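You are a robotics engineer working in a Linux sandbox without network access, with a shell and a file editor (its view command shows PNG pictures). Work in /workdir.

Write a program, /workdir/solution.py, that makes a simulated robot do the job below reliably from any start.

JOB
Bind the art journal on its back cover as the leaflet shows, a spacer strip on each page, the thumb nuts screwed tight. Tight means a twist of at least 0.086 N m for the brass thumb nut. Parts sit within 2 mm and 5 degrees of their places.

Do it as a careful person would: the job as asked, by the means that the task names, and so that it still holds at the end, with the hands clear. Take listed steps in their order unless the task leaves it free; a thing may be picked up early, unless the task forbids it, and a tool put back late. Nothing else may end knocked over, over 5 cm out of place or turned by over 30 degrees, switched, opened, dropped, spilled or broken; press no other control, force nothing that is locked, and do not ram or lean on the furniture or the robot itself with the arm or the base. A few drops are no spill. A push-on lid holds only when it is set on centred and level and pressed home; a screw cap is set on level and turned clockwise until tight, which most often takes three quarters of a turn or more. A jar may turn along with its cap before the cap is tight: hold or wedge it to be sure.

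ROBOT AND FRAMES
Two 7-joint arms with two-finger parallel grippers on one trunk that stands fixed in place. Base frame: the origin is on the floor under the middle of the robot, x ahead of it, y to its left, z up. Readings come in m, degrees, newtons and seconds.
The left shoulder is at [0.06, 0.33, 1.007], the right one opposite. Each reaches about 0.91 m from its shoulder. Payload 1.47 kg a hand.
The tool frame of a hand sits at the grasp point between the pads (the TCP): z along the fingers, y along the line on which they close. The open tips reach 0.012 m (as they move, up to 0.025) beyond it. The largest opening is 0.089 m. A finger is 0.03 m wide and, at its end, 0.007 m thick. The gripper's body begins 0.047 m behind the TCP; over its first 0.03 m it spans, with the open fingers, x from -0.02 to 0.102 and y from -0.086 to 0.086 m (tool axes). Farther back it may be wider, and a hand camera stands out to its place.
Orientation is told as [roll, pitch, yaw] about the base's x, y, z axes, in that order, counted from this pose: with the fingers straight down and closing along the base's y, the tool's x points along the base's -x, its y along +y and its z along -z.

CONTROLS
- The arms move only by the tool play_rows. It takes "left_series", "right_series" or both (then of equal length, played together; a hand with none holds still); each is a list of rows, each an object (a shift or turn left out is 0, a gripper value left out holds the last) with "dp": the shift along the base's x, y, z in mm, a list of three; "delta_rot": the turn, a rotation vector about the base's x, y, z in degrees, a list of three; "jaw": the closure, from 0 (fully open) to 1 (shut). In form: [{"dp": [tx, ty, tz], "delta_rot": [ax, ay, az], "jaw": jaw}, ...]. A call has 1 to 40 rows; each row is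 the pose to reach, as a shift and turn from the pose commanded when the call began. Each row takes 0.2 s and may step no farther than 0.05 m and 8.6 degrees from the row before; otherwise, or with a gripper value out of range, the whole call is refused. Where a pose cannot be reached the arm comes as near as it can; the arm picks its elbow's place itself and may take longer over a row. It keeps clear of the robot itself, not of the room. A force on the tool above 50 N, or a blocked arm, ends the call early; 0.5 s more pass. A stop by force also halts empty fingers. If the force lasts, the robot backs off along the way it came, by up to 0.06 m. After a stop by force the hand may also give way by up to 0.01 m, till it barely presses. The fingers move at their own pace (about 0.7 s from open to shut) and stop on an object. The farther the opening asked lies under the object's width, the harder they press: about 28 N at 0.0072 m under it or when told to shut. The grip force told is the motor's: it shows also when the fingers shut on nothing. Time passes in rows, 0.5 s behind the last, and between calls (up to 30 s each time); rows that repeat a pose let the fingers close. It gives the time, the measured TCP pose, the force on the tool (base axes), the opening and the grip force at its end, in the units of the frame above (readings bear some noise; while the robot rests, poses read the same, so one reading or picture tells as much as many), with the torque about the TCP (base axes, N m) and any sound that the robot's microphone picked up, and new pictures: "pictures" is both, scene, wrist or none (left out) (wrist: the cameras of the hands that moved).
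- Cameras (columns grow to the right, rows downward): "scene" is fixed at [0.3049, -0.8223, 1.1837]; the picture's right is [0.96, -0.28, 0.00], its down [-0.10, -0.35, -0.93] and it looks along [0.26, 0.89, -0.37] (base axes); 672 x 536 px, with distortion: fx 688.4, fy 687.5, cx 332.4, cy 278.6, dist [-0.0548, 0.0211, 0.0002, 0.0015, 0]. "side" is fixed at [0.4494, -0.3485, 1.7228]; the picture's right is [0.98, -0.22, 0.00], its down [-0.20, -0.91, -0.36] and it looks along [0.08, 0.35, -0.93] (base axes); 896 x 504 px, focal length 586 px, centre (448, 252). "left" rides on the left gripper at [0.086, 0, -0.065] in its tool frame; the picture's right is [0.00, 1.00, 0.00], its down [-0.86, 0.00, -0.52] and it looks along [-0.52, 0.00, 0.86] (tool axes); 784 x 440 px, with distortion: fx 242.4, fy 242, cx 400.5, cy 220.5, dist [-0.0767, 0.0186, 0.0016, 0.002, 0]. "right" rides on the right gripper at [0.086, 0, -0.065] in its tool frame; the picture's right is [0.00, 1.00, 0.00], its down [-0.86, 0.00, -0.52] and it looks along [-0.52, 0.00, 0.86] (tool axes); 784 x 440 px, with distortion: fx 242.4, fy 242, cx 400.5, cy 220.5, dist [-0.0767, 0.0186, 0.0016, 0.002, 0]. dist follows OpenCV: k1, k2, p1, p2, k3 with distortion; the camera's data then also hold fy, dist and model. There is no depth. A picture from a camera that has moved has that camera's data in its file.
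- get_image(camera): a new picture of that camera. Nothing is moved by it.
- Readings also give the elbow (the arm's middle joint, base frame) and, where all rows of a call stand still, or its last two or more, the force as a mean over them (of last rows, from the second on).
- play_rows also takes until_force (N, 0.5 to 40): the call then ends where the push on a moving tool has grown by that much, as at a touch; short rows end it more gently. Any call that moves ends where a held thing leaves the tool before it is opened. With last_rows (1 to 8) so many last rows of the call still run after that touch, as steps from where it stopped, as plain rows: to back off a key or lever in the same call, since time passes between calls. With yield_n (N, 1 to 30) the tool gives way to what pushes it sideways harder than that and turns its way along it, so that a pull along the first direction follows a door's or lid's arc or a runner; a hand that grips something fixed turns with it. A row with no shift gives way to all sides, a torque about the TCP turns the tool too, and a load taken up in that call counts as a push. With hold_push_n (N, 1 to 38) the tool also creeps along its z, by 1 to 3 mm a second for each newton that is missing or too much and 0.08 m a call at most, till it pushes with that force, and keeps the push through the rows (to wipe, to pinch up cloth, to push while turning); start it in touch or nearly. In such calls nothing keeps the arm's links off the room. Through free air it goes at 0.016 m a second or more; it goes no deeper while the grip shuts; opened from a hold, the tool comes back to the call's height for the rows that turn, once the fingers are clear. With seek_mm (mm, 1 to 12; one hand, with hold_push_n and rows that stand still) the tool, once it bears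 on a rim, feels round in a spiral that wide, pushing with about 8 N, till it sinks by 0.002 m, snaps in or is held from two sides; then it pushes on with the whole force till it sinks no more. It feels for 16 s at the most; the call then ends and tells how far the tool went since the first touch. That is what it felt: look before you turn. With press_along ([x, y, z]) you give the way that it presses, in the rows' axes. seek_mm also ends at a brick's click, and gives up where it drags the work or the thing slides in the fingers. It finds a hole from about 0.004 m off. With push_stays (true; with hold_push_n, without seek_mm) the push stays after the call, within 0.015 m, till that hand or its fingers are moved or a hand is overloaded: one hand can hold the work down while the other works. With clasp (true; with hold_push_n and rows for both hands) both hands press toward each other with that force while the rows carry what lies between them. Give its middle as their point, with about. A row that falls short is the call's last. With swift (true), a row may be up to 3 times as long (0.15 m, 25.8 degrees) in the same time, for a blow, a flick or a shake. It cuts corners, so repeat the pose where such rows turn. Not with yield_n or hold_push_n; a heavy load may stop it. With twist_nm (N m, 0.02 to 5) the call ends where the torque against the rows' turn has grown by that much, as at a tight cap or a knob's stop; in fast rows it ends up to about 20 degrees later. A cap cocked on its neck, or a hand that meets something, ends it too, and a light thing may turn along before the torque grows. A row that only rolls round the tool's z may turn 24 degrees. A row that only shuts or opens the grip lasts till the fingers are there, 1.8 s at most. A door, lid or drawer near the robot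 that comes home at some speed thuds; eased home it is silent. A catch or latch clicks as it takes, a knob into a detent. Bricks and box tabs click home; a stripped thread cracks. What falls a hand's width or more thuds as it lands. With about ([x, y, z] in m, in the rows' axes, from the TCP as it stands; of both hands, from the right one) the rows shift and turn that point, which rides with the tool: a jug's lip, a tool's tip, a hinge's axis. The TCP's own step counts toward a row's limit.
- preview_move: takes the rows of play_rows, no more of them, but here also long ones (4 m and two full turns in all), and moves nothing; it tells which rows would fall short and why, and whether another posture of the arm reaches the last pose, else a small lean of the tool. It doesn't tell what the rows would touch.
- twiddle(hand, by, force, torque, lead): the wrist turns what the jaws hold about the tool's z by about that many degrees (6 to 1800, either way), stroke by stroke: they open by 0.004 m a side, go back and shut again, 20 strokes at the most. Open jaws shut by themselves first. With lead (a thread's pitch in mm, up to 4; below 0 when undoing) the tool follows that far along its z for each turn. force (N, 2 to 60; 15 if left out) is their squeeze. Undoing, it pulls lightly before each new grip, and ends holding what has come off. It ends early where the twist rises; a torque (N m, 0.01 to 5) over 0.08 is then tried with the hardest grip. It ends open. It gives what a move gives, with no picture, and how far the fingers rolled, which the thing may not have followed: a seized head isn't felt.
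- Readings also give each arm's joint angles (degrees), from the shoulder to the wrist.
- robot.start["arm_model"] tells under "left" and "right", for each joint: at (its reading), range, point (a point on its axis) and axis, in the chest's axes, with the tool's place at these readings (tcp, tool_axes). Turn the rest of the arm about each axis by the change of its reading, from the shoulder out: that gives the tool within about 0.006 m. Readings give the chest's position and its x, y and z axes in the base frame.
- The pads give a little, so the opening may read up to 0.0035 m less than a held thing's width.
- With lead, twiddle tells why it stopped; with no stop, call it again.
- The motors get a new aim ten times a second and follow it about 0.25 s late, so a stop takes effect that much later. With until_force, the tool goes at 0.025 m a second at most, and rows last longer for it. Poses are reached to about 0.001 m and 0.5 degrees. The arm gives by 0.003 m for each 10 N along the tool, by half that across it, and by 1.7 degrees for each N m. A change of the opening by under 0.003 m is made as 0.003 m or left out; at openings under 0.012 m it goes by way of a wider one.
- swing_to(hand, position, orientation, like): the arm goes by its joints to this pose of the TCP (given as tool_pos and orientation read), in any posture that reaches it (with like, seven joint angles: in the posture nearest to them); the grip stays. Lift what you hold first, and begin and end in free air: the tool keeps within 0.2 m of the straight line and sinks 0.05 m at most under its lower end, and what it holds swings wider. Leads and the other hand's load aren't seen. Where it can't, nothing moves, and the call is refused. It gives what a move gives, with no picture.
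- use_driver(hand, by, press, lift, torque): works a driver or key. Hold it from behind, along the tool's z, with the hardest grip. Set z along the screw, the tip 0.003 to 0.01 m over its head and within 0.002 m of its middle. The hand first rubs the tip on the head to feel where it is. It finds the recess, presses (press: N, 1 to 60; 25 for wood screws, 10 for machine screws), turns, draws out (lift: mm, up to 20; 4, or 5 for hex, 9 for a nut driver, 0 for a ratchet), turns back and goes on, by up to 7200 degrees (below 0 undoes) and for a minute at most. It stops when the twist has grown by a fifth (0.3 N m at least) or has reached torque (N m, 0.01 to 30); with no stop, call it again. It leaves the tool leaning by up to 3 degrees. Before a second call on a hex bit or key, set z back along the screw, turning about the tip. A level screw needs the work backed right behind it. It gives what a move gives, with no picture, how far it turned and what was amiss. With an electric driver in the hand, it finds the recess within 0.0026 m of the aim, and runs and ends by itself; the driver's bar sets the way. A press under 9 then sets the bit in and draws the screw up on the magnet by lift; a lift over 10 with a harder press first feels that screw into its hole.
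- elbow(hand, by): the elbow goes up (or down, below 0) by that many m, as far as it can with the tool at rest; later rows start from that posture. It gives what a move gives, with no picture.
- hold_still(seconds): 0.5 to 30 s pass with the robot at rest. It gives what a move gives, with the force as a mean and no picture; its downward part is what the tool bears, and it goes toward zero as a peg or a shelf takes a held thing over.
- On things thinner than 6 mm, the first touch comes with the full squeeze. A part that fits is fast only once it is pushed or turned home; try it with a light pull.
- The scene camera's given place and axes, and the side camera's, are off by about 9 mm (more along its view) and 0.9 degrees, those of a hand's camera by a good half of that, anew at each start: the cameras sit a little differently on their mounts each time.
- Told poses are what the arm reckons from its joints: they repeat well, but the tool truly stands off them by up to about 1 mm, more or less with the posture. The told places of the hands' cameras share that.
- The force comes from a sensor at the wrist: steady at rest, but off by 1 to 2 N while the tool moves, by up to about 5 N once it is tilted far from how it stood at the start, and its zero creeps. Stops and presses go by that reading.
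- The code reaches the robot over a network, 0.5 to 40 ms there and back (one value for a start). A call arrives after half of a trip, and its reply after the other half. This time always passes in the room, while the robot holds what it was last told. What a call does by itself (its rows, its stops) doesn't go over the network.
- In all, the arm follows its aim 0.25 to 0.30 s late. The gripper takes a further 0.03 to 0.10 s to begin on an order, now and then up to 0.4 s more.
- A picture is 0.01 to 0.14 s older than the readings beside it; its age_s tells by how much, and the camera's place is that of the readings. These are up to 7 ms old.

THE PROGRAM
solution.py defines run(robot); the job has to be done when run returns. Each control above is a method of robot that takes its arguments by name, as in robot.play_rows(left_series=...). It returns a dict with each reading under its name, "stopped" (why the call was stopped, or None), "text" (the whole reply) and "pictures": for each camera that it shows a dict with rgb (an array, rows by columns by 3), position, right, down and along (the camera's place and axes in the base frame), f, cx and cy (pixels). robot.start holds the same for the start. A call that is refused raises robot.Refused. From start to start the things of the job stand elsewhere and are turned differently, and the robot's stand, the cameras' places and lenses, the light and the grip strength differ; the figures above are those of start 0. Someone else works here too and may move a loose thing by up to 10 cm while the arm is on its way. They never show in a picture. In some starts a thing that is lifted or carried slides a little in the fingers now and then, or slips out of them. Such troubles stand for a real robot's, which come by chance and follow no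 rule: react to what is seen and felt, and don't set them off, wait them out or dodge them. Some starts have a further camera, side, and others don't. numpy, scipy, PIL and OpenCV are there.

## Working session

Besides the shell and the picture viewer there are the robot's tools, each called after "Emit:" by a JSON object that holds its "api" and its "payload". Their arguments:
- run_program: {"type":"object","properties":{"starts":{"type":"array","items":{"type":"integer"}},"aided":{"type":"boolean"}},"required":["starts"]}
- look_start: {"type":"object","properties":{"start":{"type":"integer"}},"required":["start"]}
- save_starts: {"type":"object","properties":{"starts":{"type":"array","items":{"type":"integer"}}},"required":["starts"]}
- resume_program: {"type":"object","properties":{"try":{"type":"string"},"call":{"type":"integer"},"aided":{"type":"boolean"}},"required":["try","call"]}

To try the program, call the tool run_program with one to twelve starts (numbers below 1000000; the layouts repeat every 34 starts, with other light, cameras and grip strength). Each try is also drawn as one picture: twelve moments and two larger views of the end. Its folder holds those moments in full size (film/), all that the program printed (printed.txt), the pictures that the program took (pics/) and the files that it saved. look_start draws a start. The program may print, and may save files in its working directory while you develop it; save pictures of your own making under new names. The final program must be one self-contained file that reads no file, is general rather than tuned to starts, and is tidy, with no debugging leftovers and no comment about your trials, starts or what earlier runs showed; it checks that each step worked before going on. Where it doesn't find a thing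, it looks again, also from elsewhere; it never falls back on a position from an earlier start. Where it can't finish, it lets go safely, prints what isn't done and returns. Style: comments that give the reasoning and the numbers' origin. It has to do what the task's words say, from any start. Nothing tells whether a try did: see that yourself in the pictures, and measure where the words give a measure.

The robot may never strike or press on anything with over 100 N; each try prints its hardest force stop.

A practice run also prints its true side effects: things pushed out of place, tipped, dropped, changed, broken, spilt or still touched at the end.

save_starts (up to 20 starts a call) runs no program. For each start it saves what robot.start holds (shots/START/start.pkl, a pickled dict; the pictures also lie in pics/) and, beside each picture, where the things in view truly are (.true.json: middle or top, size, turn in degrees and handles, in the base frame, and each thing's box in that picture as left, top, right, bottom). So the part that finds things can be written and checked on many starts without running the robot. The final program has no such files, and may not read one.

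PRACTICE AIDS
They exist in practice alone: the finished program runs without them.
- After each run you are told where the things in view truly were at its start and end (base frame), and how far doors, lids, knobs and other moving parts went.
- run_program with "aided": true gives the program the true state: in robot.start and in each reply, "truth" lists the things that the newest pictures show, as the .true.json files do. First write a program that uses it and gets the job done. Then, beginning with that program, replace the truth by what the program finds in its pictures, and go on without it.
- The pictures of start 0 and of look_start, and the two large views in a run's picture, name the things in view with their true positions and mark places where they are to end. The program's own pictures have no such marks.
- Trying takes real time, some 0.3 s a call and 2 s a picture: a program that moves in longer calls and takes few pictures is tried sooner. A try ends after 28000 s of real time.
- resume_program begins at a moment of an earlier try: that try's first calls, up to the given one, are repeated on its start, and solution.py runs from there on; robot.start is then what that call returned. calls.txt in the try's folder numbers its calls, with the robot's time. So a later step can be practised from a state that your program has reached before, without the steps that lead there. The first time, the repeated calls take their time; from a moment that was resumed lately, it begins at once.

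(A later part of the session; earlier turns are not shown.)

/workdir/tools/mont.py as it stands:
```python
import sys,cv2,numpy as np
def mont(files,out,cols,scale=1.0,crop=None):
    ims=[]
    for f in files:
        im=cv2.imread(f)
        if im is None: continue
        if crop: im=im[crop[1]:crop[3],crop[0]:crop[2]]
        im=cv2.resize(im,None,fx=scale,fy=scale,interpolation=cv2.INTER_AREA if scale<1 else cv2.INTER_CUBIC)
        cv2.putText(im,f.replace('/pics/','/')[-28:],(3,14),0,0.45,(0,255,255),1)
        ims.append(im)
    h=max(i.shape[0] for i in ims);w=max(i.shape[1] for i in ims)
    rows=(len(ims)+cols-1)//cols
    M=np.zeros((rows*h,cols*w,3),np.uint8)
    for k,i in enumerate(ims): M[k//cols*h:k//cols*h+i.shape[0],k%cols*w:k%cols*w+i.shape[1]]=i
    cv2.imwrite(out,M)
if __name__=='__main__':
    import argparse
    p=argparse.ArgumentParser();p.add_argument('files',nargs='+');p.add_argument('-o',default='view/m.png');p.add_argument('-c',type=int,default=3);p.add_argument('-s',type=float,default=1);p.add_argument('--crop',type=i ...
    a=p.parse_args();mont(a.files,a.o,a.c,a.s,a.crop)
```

View /workdir/view/m.png

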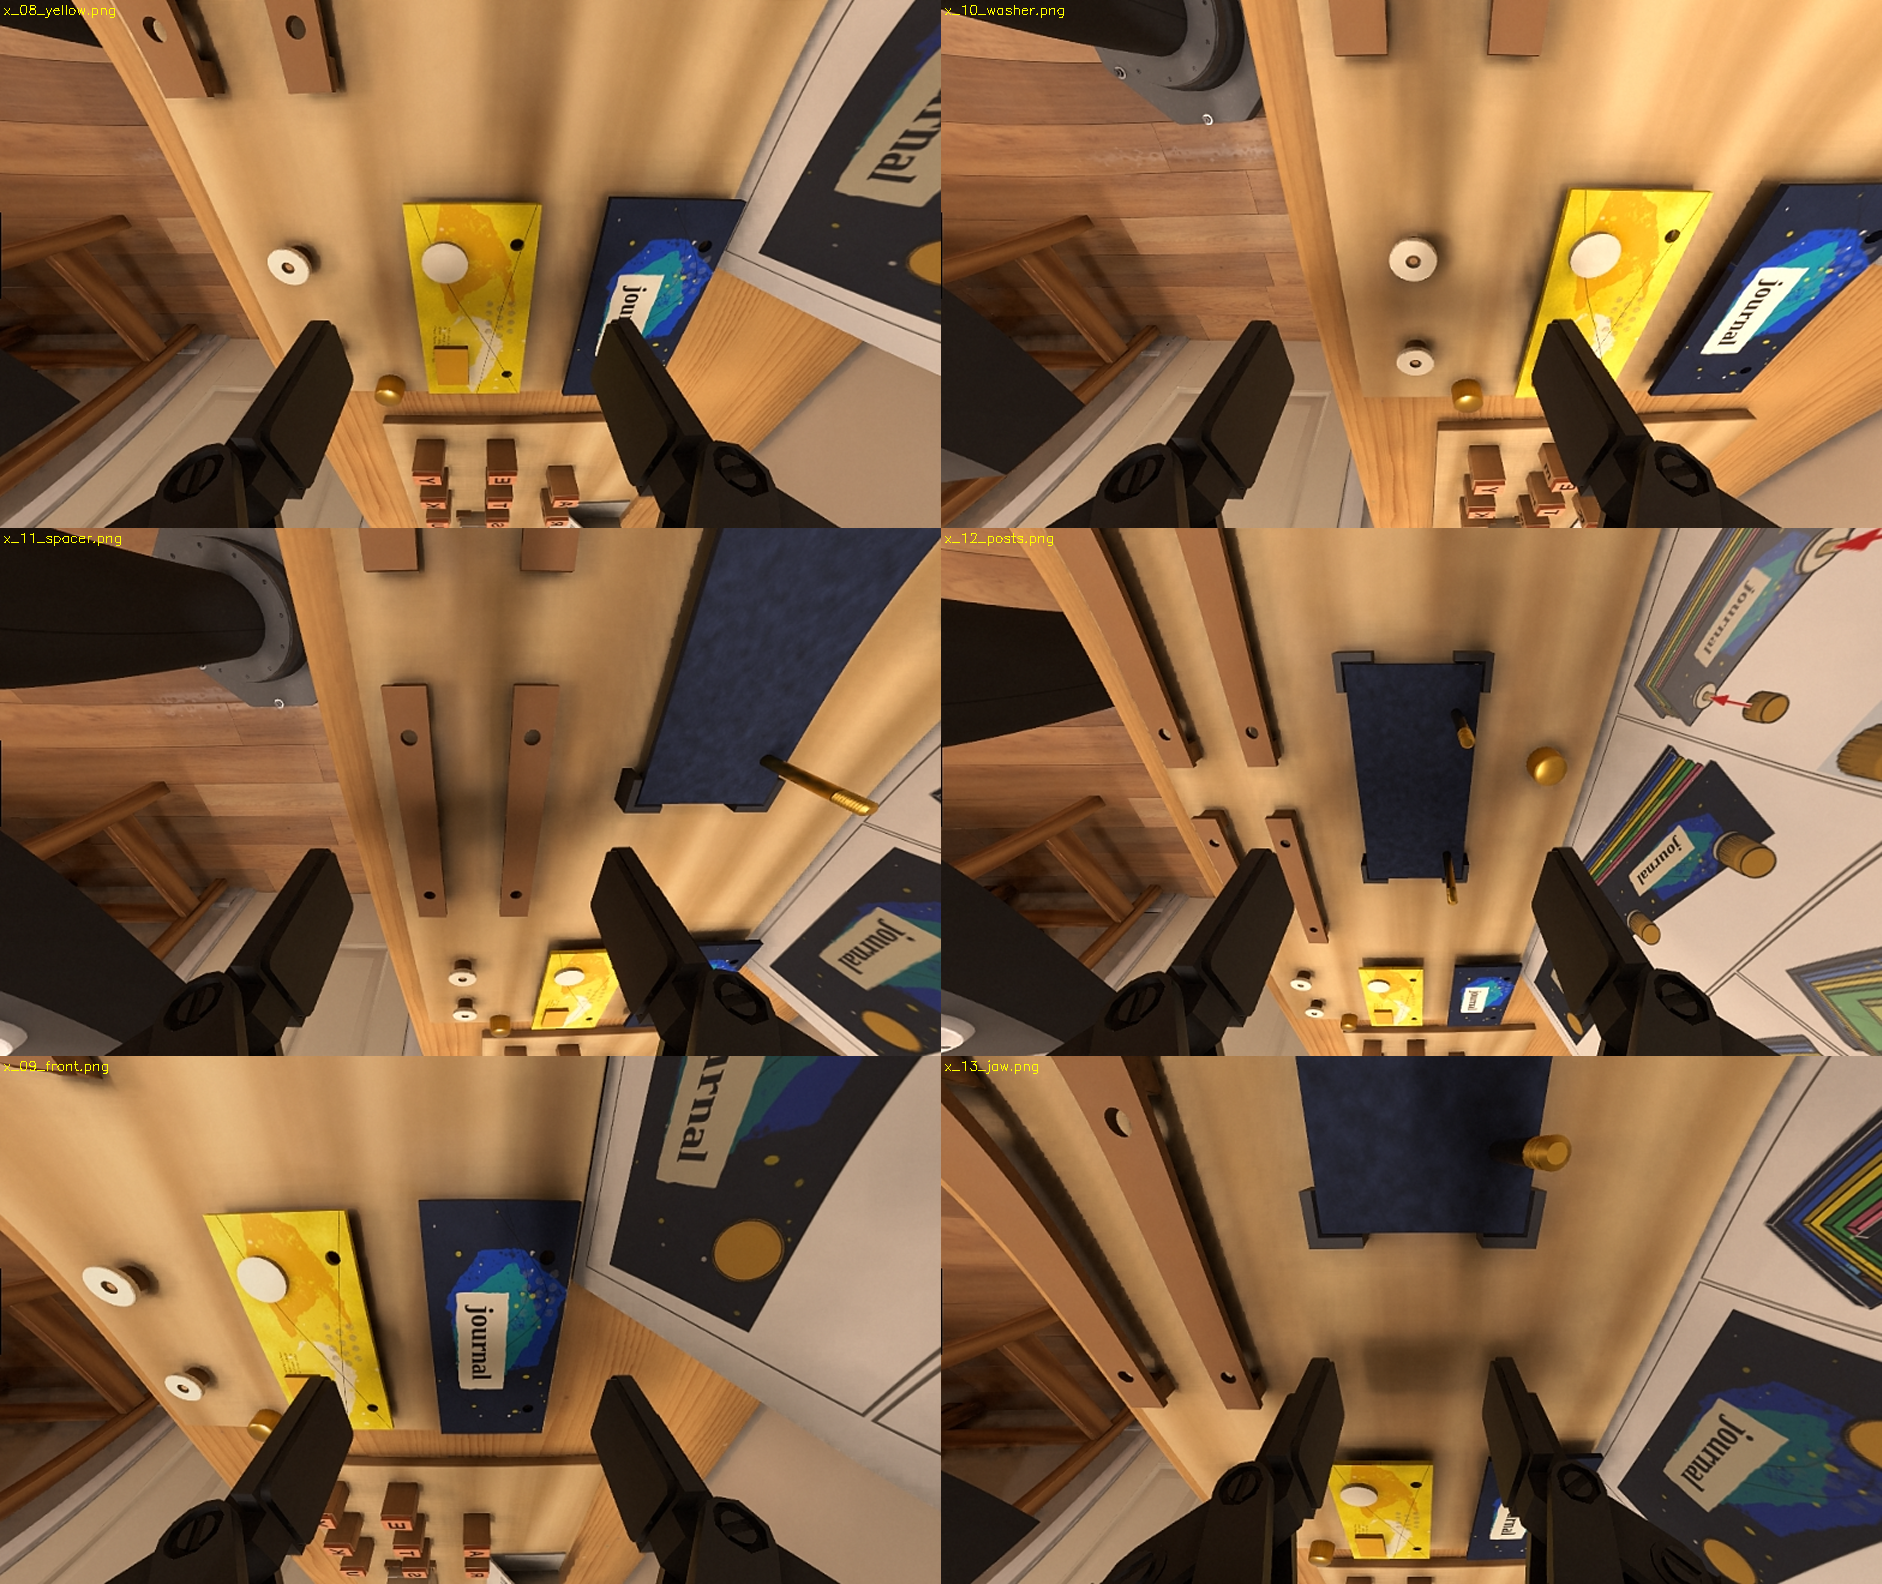

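```bash
cd /workdir
cat > tools/ba.py <<'E'
import pickle,numpy as np,cv2,sys
from scipy.spatial.transform import Rotation as Rot
from scipy.optimize import least_squares
L=pickle.load(open(sys.argv[1],'rb'))
L=[p for p in L if p['cam'] in('right',)]
R0=np.diag([-1.,1.,-1.])
def K(p): return np.array([[p['f'],0,p['cx']],[0,p['fy'],p['cy']],[0,0,1]])
def Rc(p): return Rot.from_matrix(np.array([p['right'],p['down'],p['along']]).T).as_matrix()
for p in L[:4]:
    Rt=Rot.from_euler('xyz',p['state']['right_orientation'],degrees=True).as_matrix()@R0
    print(Rt.T@(p['position']-np.array(p['state']['right_tool_pos'])),(Rt.T@Rc(p)).round(4).T.ravel(),p['age_s'])
sift=cv2.SIFT_create(contrastThreshold=0.02)
F=[]
for p in L:
    g=cv2.cvtColor(p['rgb'],cv2.COLOR_RGB2GRAY)
    k,d=sift.detectAndCompute(g,None)
    xy=np.array([q.pt for q in k])
    n=cv2.undistortPointsIter(xy[:,None],K(p),np.array(p['dist']),None,None,(3,50,1e-9))[:,0]
    F.append((np.c_[n,np.ones(len(n))],d))
bf=cv2.BFMatcher();M=[]
for i in range(len(L)):
    for j in range(i):
        if np.linalg.norm(L[i]['position']-L[j]['position'])<0.02: continue
        m=[a for a,b in bf.knnMatch(F[i][1],F[j][1],k=2) if a.distance<0.65*b.distance]
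        for a in m: M.append((i,j,*F[i][0][a.queryIdx],*F[j][0][a.trainIdx]))
M=np.array(M);print(len(M))
I=M[:,0].astype(int);J=M[:,1].astype(int)
P=np.array([p['position'] for p in L]);RR=np.array([Rc(p) for p in L])
def res(x,full=False):
    R=RR@Rot.from_rotvec(x[3:6]).as_matrix();C=P+RR@x[:3]
    a=np.einsum('nij,nj->ni',R[I],M[:,2:5]);b=np.einsum('nij,nj->ni',R[J],M[:,5:8])
    a/=np.linalg.norm(a,axis=1)[:,None];b/=np.linalg.norm(b,axis=1)[:,None]
    t=C[J]-C[I];n=np.cross(a,b);nn=np.linalg.norm(n,axis=1)
    gap=(t*n).sum(1)/nn
    s=(np.cross(t,b)*n).sum(1)/nn**2;u=(np.cross(t,a)*n).sum(1)/nn**2
    r=gap/np.hypot(s,u)*242
    if full: return r,s,u,C[I]+a*s[:,None]
    return r
r,s,u,X=res(np.zeros(6),True)
ok=(abs(r)<12)&(s>0.05)&(u>0.05)&(s<0.8)
M=M[ok];I=I[ok];J=J[ok];print(len(M))
x=np.zeros(6)
for fs in(4,1,.4):
    o=least_squares(res,x,loss='cauchy',f_scale=fs,x_scale=[1e-3]*3+[3e-3]*3);x=o.x
    r=res(x);print(x[:3]*1000,np.degrees(x[3:]),np.median(abs(r)))
print('sd',np.sqrt(np.diag(np.linalg.inv(o.jac.T@o.jac)))*0.4*1000)
pickle.dump(x,open('view/he.pkl','wb'))
R=RR@Rot.from_rotvec(x[3:6]).as_matrix();C=P+RR@x[:3]
def rect(i,x0,x1,y0,y1,z,res=0.0002):
    p=L[i]
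    xs=np.arange(x1,x0,-res);ys=np.arange(y1,y0,-res)
    G=np.stack(np.broadcast_arrays(xs[:,None],ys[None],z),-1)
    c=(G-C[i])@R[i]
    uv=cv2.projectPoints(c.reshape(-1,3),np.zeros(3),np.zeros(3),K(p),np.array(p['dist']))[0].reshape(len(xs),len(ys),2).astype(np.float32)
    return cv2.remap(p['rgb'],uv[...,0],uv[...,1],cv2.INTER_CUBIC)[:,:,::-1].copy()
ims=[]
for i in (0,2,4,7):
    im=rect(i,0.59,0.66,-0.33,-0.19,0.760)
    cv2.rectangle(im,(50+5*1,int((0.66-0.6535)/0.0002)),(655,int((0.66-0.5985)/0.0002)),(0,0,255),1)
    ims.append(im[:350,:700])
cv2.imwrite('view/m.png',np.vstack([np.hstack(ims[:2]),np.hstack(ims[2:])]))
E
python3 tools/ba.py runs/004_start0/log.pkl
```

```text
[ 8.65862896e-02  4.86797261e-05 -6.53512210e-02] [ 5.000e-04  1.000e+00 -1.000e-04 -8.562e-01  4.000e-04 -5.167e-01
 -5.167e-01  4.000e-04  8.562e-01] 0.128
[ 8.67526763e-02 -1.78050463e-05 -6.54467940e-02] [-6.000e-04  1.000e+00 -1.000e-04 -8.558e-01 -5.000e-04 -5.173e-01
 -5.173e-01 -3.000e-04  8.558e-01] 0.116
[ 0.08658607 -0.00041406 -0.0653506 ] [-2.000e-04  1.000e+00 -1.000e-03 -8.561e-01 -7.000e-04 -5.169e-01
 -5.169e-01  8.000e-04  8.561e-01] 0.123
[ 0.08610937 -0.00033572 -0.06550049] [ 3.000e-04  1.000e+00  1.000e-04 -8.567e-01  4.000e-04 -5.158e-01
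 -5.158e-01  1.000e-04  8.567e-01] 0.12
4369
1295
[ 2.18517218  0.55909139 14.07269495] [-0.10498515  0.71458788  0.38466238] 0.3241437385088961
[ 2.13369889  3.15288    10.25087135] [-0.05638288  0.76938803  0.19290456] 0.2247396599415187
[2.1235718  3.49536022 9.75180063] [-0.0475249   0.77953447  0.16005699] 0.2183590712331517
sd [0.09722579 0.18313986 0.26369361 0.44005402 0.47026386 0.40931545]
```

View /workdir/view/m.png

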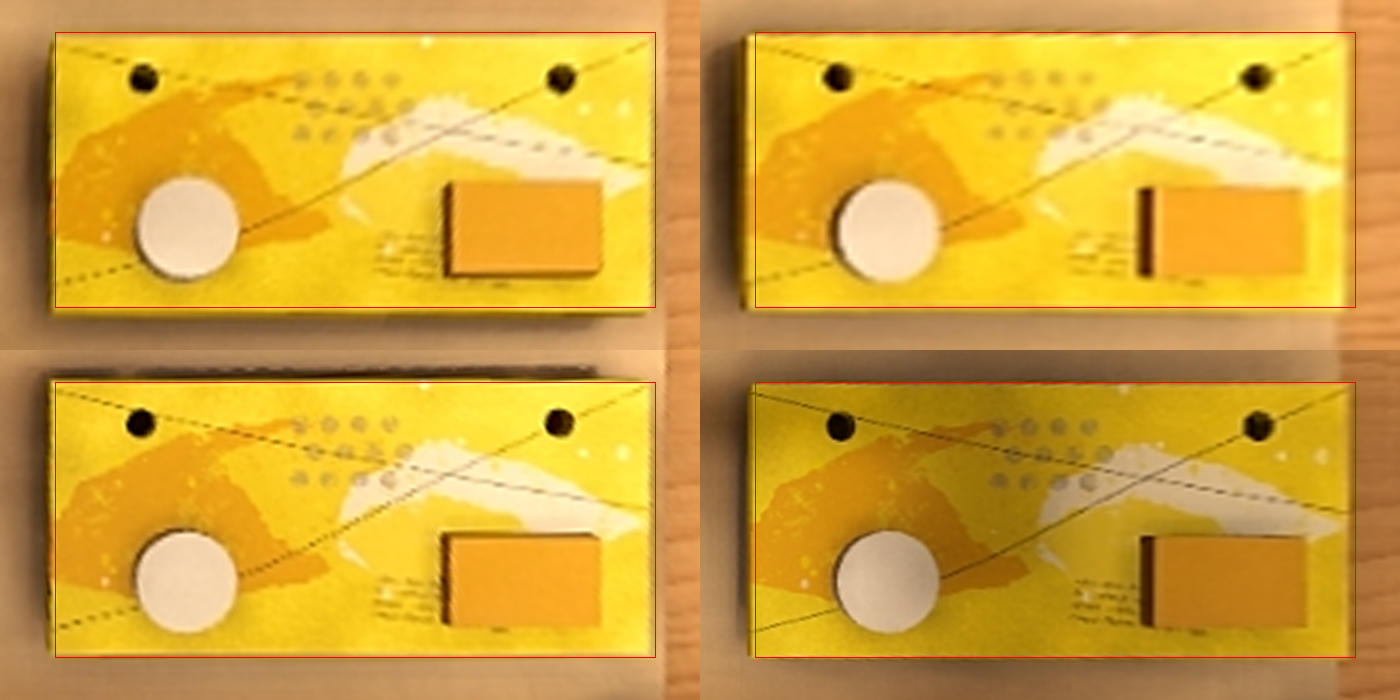

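```bash
cd /workdir; cat > tools/ba2.py <<'E'
exec(open('tools/ba.py').read().split("ims=[]")[0].replace("contrastThreshold=0.02","contrastThreshold=0.02,enable_precise_upscale=True"))
def show(i,cx,cy,z,hx=0.036,hy=0.07):
    im=rect(i,cx-hx,cx+hx,cy-hy,cy+hy,z)[:360,:700].copy()
    im=(255*(im/255.)**0.7).astype(np.uint8)
    for k in range(-70,71,10):
        cv2.line(im,(350+5*k,0),(350+5*k,8),(0,0,255),1);cv2.line(im,(0,180+5*k),(8,180+5*k),(0,0,255),1)
    return im
ims=[show(11,.648,-.025,.76),show(11,.648,-.025,.795),show(12,.648,-.025,.795),show(10,.55,-.101,.76),show(8,.71,-.261,.76),show(9,.542,-.26,.76)]
cv2.imwrite('view/m.png',np.vstack([np.hstack(ims[k:k+2]) for k in(0,2,4)]))
E
python3 tools/ba2.py runs/004_start0/log.pkl | tail -2
```

```text
[2.19546733 3.52444487 9.96120554] [-0.07606604  0.82627689  0.14898492] 0.21315631282260883
sd [0.10316161 0.17969516 0.25492268 0.48234757 0.51959523 0.43116549]
```

View /workdir/view/m.png

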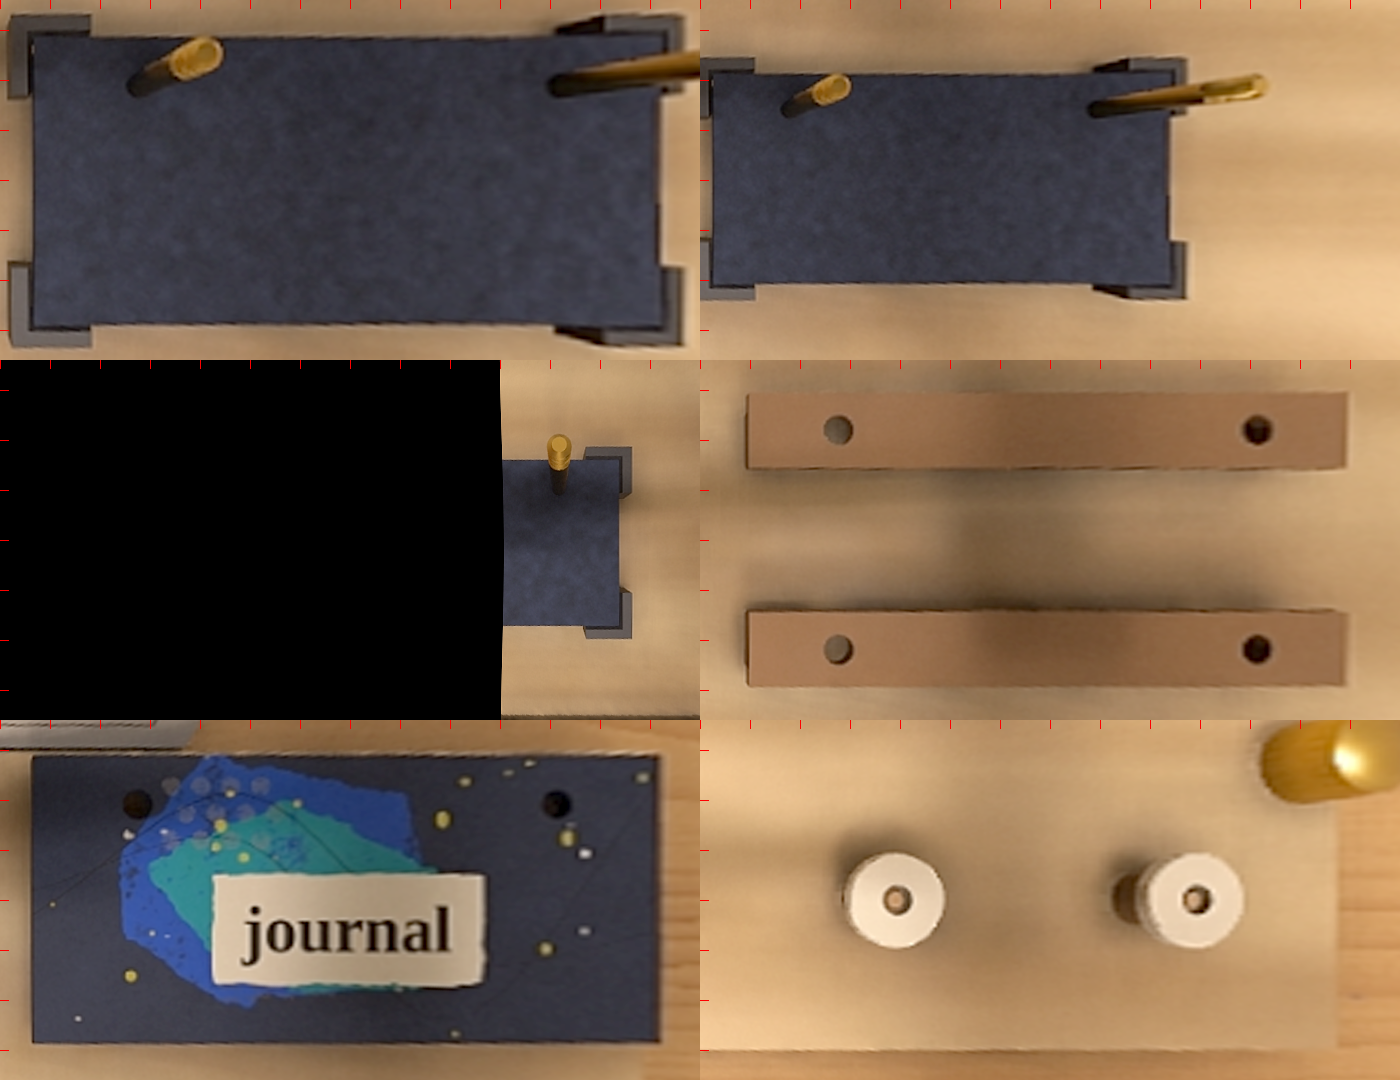

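```bash
cd /workdir
cat > tools/base.py <<'E'
import pickle, time
import numpy as np, cv2
from scipy.spatial.transform import Rotation as Rot
R0=np.diag([-1.,1.,-1.])
def ori(yaw,roll=0,pitch=0): return Rot.from_euler('zxy',[yaw,roll,pitch],degrees=True).as_matrix()@R0
def ext(w): return np.interp(w,[0,.0179,.0358,.0547,.0707,.089],[.0245,.0254,.0247,.0222,.0187,.0124])
LOG=[]
class Arm:
    def __init__(s,robot,name,st):
        s.robot=robot;s.name=name;s.st=st;s.cp=s.pos;s.cR=s.R
    @property
    def pos(s): return np.array(s.st['r'][s.name+'_tool_pos'])
    @property
    def R(s): return Rot.from_euler('xyz',s.st['r'][s.name+'_orientation'],degrees=True).as_matrix()@R0
    def get(s,k): return s.st['r'][s.name+'_'+k]
    def show(s,tag=''):
        r=s.st['r']
        print(tag,s.name[0],r['time'],s.get('tool_pos'),'err',((s.pos-s.cp)*1000).round(1),Rot.from_matrix(s.R@s.cR.T).as_rotvec(degrees=True).round(1),'F',s.get('wrist_force'),s.get('wrist_torque'),'w',s.get('gripper_width'),s.get('gripper_force'),(r['stopped'] or '')[:90],[l for l in r['text'].split('\n') if not l.startswith(('left_','right_','time','chest','stopped','left joints','right joints'))] or '')
    def go(s,p=None,R=None,jaw=None,step=0.04,hold=0,tag=None,**kw):
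        dp=np.zeros(3) if p is None else np.array(p)-s.cp
        rv=np.zeros(3) if R is None else Rot.from_matrix(R@s.cR.T).as_rotvec(degrees=True)
        n=int(max(1,np.ceil(np.linalg.norm(dp)/step),np.ceil(np.linalg.norm(rv)/8)))
        rows=[]
        for i in list(range(1,n+1))+[n]*hold:
            row={'dp':list(dp*1000*i/n),'delta_rot':list(rv*i/n)}
            if jaw is not None: row['jaw']=jaw
            rows.append(row)
        r=s.robot.play_rows(**{s.name+'_series':rows},**kw)
        s.st['r']=r
        f=1
        if r['stopped']:
            if np.linalg.norm(dp)>1e-4: f=(s.pos-s.cp)@dp/(dp@dp)
            elif np.linalg.norm(rv)>1e-3: f=Rot.from_matrix(s.R@s.cR.T).as_rotvec(degrees=True)@rv/(rv@rv)
        s.cp=s.cp+f*dp;s.cR=Rot.from_rotvec(rv*f,degrees=True).as_matrix()@s.cR
        if tag is not None or r['stopped']: s.show(tag or '')
        return r
    def rest(s,t=0.5,tag=None):
        s.st['r']=s.robot.hold_still(seconds=t)
        if tag is not None: s.show(tag)
    def snap(s,tag,cam=None):
        cam=cam or s.name
        s.rest()
        r=s.robot.get_image(camera=cam)
        p=dict(r['pictures'][cam]);p['tag']=tag;p['cam']=cam;p['state']={k:v for k,v in s.st['r'].items() if k not in('pictures','text')}
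        p['truth']=r.get('truth')
        LOG.append(p)
        cv2.imwrite(f'x_{len(LOG):02d}_{tag}.png',p['rgb'][:,:,::-1])
        pickle.dump(LOG,open('log.pkl','wb'))
        return r
def near(r,p,rad=0.05):
    for t in r.get('truth') or []:
        if np.hypot(*(np.array(t['centre'][:2])-p[:2]))<rad and 'board' not in t['name']: print('      T',t['name'],t['centre'],t['yaw'],t['tilt'],t['foot_top_z'])
E
cat tools/base.py > solution.py; cat >> solution.py <<'E'
def run(robot):
    st={'r':robot.start}
    L=Arm(robot,'left',st);R=Arm(robot,'right',st)
    B=np.array([0.648,-0.025,0.76])
    L.go([0.55,0.25,0.9],ori(90));R.go([0.55,-0.25,0.9],ori(-90))
    seq=[(L,-106,236,55,0.5),(L,-76,76,15,19),(R,-22,-236,55,.5),(R,-76,-76,15,19),(L,62,236,55,.5),(L,-120,76,15,19),(L,-22,236,55,.5),(R,-120,-76,15,19),(R,62,-236,58,0),(R,-106,-205,19,19),(R,-106,-265,19,19)]
    for k,(A,dx,dy,w,ox) in enumerate(seq):
        w/=1000;p=B+[dx/1000,dy/1000,0]
        print('=====',k)
        zt=0.7565+ext(w)
        A.go([p[0],p[1],0.83],jaw=1-(w+0.014)/0.089)
        A.go([p[0],p[1],zt],step=0.015,tag='down')
        A.go(jaw=1,hold=4,tag='grip')
        A.go([p[0],p[1],0.835],step=0.015)
        if k in(0,1,8,9): A.snap(f'held{k}')
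        q=B+[ox/1000,{9:0.042,10:-0.042}.get(k,0),0]
        A.go([q[0],q[1],0.835])
        A.go([q[0],q[1],zt+0.042],step=0.01,tag='hover')
        r=A.snap(f'hov{k}');near(r,q,0.01)
        seat=zt+0.003*(min(k,9)+1)
        A.go([q[0],q[1],seat-0.002],step=0.002,until_force=4,tag='ins')
        print('   above seat',round((A.pos[2]-seat)*1000,1))
        A.go(jaw=1-(w+0.012)/0.089,hold=3,tag='open')
        A.go([q[0],q[1],0.84],step=0.02)
        r=A.snap(f'after{k}');near(r,B,0.06)
        if k+1==len(seq) or seq[k+1][0] is not A: A.go([0.6,0.2 if A is L else -0.25,0.85])
    R.snap('s','scene')
E
```

```text
(no output)
```

Emit:
{"api": "run_program", "payload": {"starts": [0], "aided": true}}

```text
start 0: the program ran to its end; ended at 216 s after 159 calls; force stops 0; side effects: none; picture: runs/005_start0/film.png
truly, at the start (base frame, m): blue page middle [0.542, 0.211, 0.76], turned -90.0 degrees; spacer strip middle [0.528, 0.051, 0.758], turned -90.0 degrees; yellow page middle [0.626, -0.261, 0.76], turned -90.0 degrees; spacer strip middle [0.528, -0.101, 0.758], turned -90.0 degrees; green page middle [0.71, 0.211, 0.76], turned -90.0 degrees; spacer strip middle [0.572, 0.051, 0.758], turned -90.0 degrees; pink page middle [0.626, 0.211, 0.76], turned -90.0 degrees; spacer strip middle [0.572, -0.101, 0.758], turned -90.0 degrees; front cover middle [0.71, -0.261, 0.758], turned -90.0 degrees; cream washer middle [0.542, -0.23, 0.758], turned -90.0 degrees; cream washer middle [0.542, -0.29, 0.758], turned -90.0 degrees; brass thumb nut middle [0.717, -0.012, 0.755], turned -136.0 degrees; brass thumb nut middle [0.572, -0.326, 0.755], turned 106.0 degrees; binding board middle [0.626, -0.025, 0.75], turned -90.0 degrees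; back cover middle [0.648, -0.025, 0.776], turned -90.0 degrees; letter y block middle [0.591, -0.403, 0.762], turned -90.0 degrees
truly, at the end (base frame, m): blue page middle [0.649, -0.025, 0.763], turned -90.0 degrees; spacer strip middle [0.656, -0.028, 0.772], turned -90.0 degrees; yellow page middle [0.649, -0.025, 0.768], turned -90.0 degrees; spacer strip middle [0.668, -0.026, 0.775], turned -90.0 degrees; green page middle [0.723, 0.211, 0.76], turned -93.0 degrees; spacer strip middle [0.668, -0.026, 0.764], turned -90.0 degrees; pink page middle [0.604, -0.022, 0.763], turned -90.0 degrees; spacer strip middle [0.668, -0.025, 0.769], turned -90.0 degrees; front cover middle [0.649, -0.025, 0.777], turned -90.0 degrees; cream washer middle [0.668, 0.016, 0.781], turned -90.0 degrees; cream washer middle [0.668, -0.068, 0.781], turned -90.0 degrees; brass thumb nut middle [0.718, -0.012, 0.755], turned -136.0 degrees; brass thumb nut middle [0.573, -0.326, 0.755], turned 106.0 degrees; letter y block middle [0.591, -0.403, 0.762], turned -90.0 degrees; letter e block middle [0.646, -0.403, 0.762], turned -90.0 degrees; letter k block middle [0.591, -0.451, 0.762], turned -90.0 degrees
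.04, 0.0] w 0.0189 27.7  
      T cream washer [0.668, 0.017, 0.801] -90.0 1 [0.799, 0.803]
ins r 191.0 [0.6675, 0.0179, 0.8117] err [0.5 0.9 1.8] [0.1 0.  0.2] F [0.0, -0.7, 2.3] [0.03, -0.11, 0.0] w 0.0189 27.3  
   above seat -0.2
open r 192.5 [0.6671, 0.0177, 0.8102] err [0.1 0.7 0.3] [0.1 0.  0.2] F [-0.3, 0.3, -0.1] [-0.04, -0.04, 0.0] w 0.0307 0.1  
      T blue page [0.649, -0.025, 0.763] -90.0 0 [0.76, 0.765]
      T spacer strip [0.656, -0.028, 0.772] -90.0 0 [0.771, 0.774]
      T yellow page [0.649, -0.025, 0.768] -90.0 0 [0.765, 0.771]
      T spacer strip [0.668, -0.025, 0.775] -90.0 0 [0.774, 0.777]
      T spacer strip [0.668, -0.026, 0.764] -90.0 0 [0.762, 0.765]
      T pink page [0.604, -0.022, 0.763] -90.0 25 [0.749, 0.777]
      T spacer strip [0.668, -0.025, 0.769] -90.0 0 [0.768, 0.771]
      T front cover [0.649, -0.025, 0.777] -90.0 4 [0.774, 0.781]
      T cream washer [0.668, 0.016, 0.781] -90.0 4 [0.779, 0.784]
      T back cover [0.649, -0.026, 0.776] -90.0 0 [0.757, 0.795]
===== 10
down r 199.1 [0.5429, -0.2897, 0.7817] err [ 0.9  0.3 -0.2] [-0.   0.1  0.1] F [-0.4, -0.3, -0.1] [0.04, -0.06, 0.0] w 0.0339 0.0  
grip r 201.1 [0.5428, -0.2896, 0.7818] err [ 0.8  0.4 -0.1] [-0.   0.   0.1] F [-0.4, -0.2, -0.3] [0.04, -0.06, 0.0] w 0.0189 27.9  
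hover r 206.2 [0.6674, -0.0669, 0.8238] err [ 0.4  0.1 -0.1] [-0.   0.1  0.1] F [-0.4, -0.1, -0.2] [0.02, -0.06, 0.0] w 0.0189 28.1  
      T cream washer [0.667, -0.068, 0.801] -90.0 2 [0.799, 0.803]
ins r 209.4 [0.6677, -0.0671, 0.8097] err [ 0.7 -0.1 -0.2] [-0.   0.1  0.1] F [-0.4, -0.3, 0.2] [0.06, -0.09, 0.01] w 0.0189 27.9  
   above seat -2.2
open r 210.9 [0.6677, -0.0671, 0.8097] err [ 0.7 -0.1 -0.2] [-0.   0.1  0.1] F [-0.5, -0.1, 0.1] [0.03, -0.07, 0.0] w 0.0307 0.1  
      T blue page [0.649, -0.025, 0.763] -90.0 0 [0.76, 0.765]
      T spacer strip [0.656, -0.028, 0.772] -90.0 0 [0.771, 0.774]
      T yellow page [0.649, -0.025, 0.768] -90.0 0 [0.765, 0.771]
      T spacer strip [0.668, -0.026, 0.775] -90.0 0 [0.774, 0.777]
      T spacer strip [0.668, -0.026, 0.764] -90.0 0 [0.762, 0.765]
      T pink page [0.604, -0.022, 0.763] -90.0 25 [0.749, 0.777]
      T spacer strip [0.668, -0.025, 0.769] -90.0 0 [0.768, 0.771]
      T front cover [0.649, -0.025, 0.777] -90.0 4 [0.774, 0.78]
      T cream washer [0.668, 0.016, 0.781] -90.0 4 [0.779, 0.783]
      T cream washer [0.668, -0.068, 0.781] -90.0 4 [0.779, 0.783]
      T back cover [0.649, -0.026, 0.776] -90.0 0 [0.757, 0.795]
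```

```bash
cd /workdir; d=$(ls -d runs/* | tail -1); echo $d; grep -v "^down\|^open\|T back\|^hover" $d/printed.txt | cut -c1-150 | awk '/=====/{n++} n<4 || !/ T /' ; cd $d; python3 ../../tools/mont.py x_*hov0* x_*after0* x_*hov1.* x_*after1.* x_*hov2* x_*after3* x_*hov8* x_*hov9* x_*after10* --crop 200 40 600 400 -c 3 -s 1.3 -o ../../view/m.png
```

```text
runs/005_start0
===== 0
grip l 10.5 [0.5419, 0.2109, 0.7788] err [-0.1 -0.1  0.2] [-0.  -0.1  0. ] F [-0.1, 0.1, 0.2] [-0.01, -0.01, 0.01] w 0.0547 27.9  
      T blue page [0.648, -0.024, 0.802] -90.0 1 [0.799, 0.806]
ins l 22.3 [0.6485, -0.0246, 0.7823] err [0.  0.4 2.7] [-0.1 -0.1  0. ] F [-0.3, 0.5, 2.7] [0.01, 0.1, 0.0] w 0.0547 27.9  
   above seat 0.7
      T blue page [0.649, -0.024, 0.763] -90.0 0 [0.76, 0.765]
===== 1
grip l 31.4 [0.5721, 0.0513, 0.7815] err [ 0.1  0.3 -0.3] [-0.1 -0.1  0. ] F [0.1, -0.2, -0.1] [0.02, 0.02, 0.01] w 0.0147 28.1  
      T spacer strip [0.667, -0.026, 0.801] -90.0 0 [0.799, 0.802]
ins l 41.7 [0.667, -0.0249, 0.7876] err [0.  0.1 1.8] [-0.  -0.1  0. ] F [-1.0, 0.7, 3.0] [0.05, 0.09, 0.0] w 0.0147 28.1  
   above seat -0.2
      T blue page [0.647, -0.025, 0.763] -90.0 0 [0.76, 0.765]
      T spacer strip [0.666, -0.025, 0.764] -90.0 0 [0.762, 0.765]
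===== 2
grip r 52.6 [0.626, -0.2612, 0.7786] err [ 0.  -0.2 -0. ] [-0.1 -0.   0.1] F [-0.4, -0.2, 0.1] [0.03, -0.05, -0.01] w 0.0547 27.6  
      T blue page [0.647, -0.025, 0.763] -90.0 0 [0.76, 0.765]
      T yellow page [0.648, -0.025, 0.802] -90.0 1 [0.798, 0.806]
ins r 62.0 [0.6486, -0.0248, 0.7869] err [0.1 0.2 1.3] [-0.1 -0.2  0. ] F [-0.9, -0.1, 2.6] [-0.18, -0.04, -0.05] w 0.0547 28.1  
   above seat -0.7
      T blue page [0.648, -0.025, 0.763] -90.0 0 [0.76, 0.765]
      T yellow page [0.649, -0.024, 0.768] -90.0 0 [0.765, 0.771]
      T spacer strip [0.667, -0.025, 0.764] -90.0 0 [0.762, 0.765]
===== 3
grip r 70.3 [0.5723, -0.1016, 0.7814] err [ 0.3 -0.6 -0.4] [0.1 0.1 0. ] F [-0.4, -0.2, -0.3] [0.02, -0.07, 0.0] w 0.0147 28.0  
ins r 78.9 [0.6668, -0.025, 0.793] err [-0.2  0.   1.2] [0.1 0.1 0. ] F [-0.8, -0.7, 2.1] [0.03, 0.0, 0.0] w 0.0147 27.9  
   above seat -0.8
===== 4
grip l 90.5 [0.71, 0.2109, 0.7793] err [ 0.  -0.1  0.7] [-0.  -0.1  0. ] F [0.1, -0.1, 0.3] [0.01, 0.03, 0.01] w 0.0547 27.6  
 l 92.0 [0.7101, 0.2106, 0.8361] err [ 0.1 -0.4  0. ] [ 0.1  0.1 -0.1] F [0.4, 0.0, 0.6] [-0.02, 0.06, 0.0] w 0.0 22.1 stopped in row 4 (left hand): t
ins l 100.2 [0.6483, -0.0254, 0.792] err [-0.2 -0.4  0.4] [0.1 0.2 0. ] F [-1.2, 0.9, 3.7] [0.01, 0.07, 0.01] w 0.0 22.5  
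   above seat -1.6
===== 5
grip l 109.9 [0.5285, 0.0504, 0.7806] err [ 0.5 -0.6 -1.2] [-0.1  0.1 -0.1] F [0.1, 0.0, 0.3] [0.0, 0.01, 0.0] w 0.0147 27.6  
ins l 117.1 [0.6674, -0.0259, 0.819] err [ 0.4 -0.9  0. ] [-0.1  0.1 -0.1] F [-0.3, 0.0, 1.0] [-0.02, 0.0, 0.0] w 0.0147 28.3 stopped in row 6 (left h
   above seat 19.2
===== 6
grip l 127.8 [0.6262, 0.2104, 0.7773] err [ 0.2 -0.6 -1.3] [-0.1  0.1 -0.2] F [0.1, 0.3, 0.5] [-0.05, 0.01, 0.0] w 0.055 27.8  
ins l 134.5 [0.6484, -0.0256, 0.8179] err [-0.1 -0.6  0. ] [-0.  -0.1 -0.3] F [0.1, 0.3, 1.7] [-0.03, -0.04, -0.01] w 0.0547 28.1 stopped in row 4 (le
   above seat 18.3
===== 7
grip r 145.3 [0.5283, -0.1002, 0.781] err [ 0.3  0.8 -0.8] [0.1 0.1 0. ] F [-0.2, 0.0, 0.0] [0.0, -0.03, 0.0] w 0.0147 27.8  
ins r 153.3 [0.6673, -0.0241, 0.8107] err [0.3 0.9 0. ] [0.1 0.1 0. ] F [-0.1, 0.0, 0.5] [-0.02, -0.03, 0.01] w 0.0147 27.4 stopped in row 10 (right h
   above seat 4.9
===== 8
grip r 163.9 [0.71, -0.2601, 0.7779] err [ 0.   0.9 -0.1] [-0.   0.1  0.2] F [0.1, -0.2, -0.2] [0.04, 0.02, 0.0] w 0.0579 27.7  
ins r 172.4 [0.6487, -0.0252, 0.808] err [ 0.7 -0.2  0. ] [0.1 0.1 0.2] F [0.0, 0.1, 0.4] [0.03, -0.11, -0.03] w 0.0579 27.8 stopped in row 8 (right h
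   above seat 3.0
===== 9
grip r 182.5 [0.5426, -0.2293, 0.7819] err [0.6 0.7 0. ] [0.1 0.1 0.2] F [0.5, -0.2, 0.0] [0.0, -0.07, 0.0] w 0.0189 27.7  
ins r 191.0 [0.6675, 0.0179, 0.8117] err [0.5 0.9 1.8] [0.1 0.  0.2] F [0.0, -0.7, 2.3] [0.03, -0.11, 0.0] w 0.0189 27.3  
   above seat -0.2
===== 10
grip r 201.1 [0.5428, -0.2896, 0.7818] err [ 0.8  0.4 -0.1] [-0.   0.   0.1] F [-0.4, -0.2, -0.3] [0.04, -0.06, 0.0] w 0.0189 27.9  
ins r 209.4 [0.6677, -0.0671, 0.8097] err [ 0.7 -0.1 -0.2] [-0.   0.1  0.1] F [-0.4, -0.3, 0.2] [0.06, -0.09, 0.01] w 0.0189 27.9  
   above seat -2.2
```

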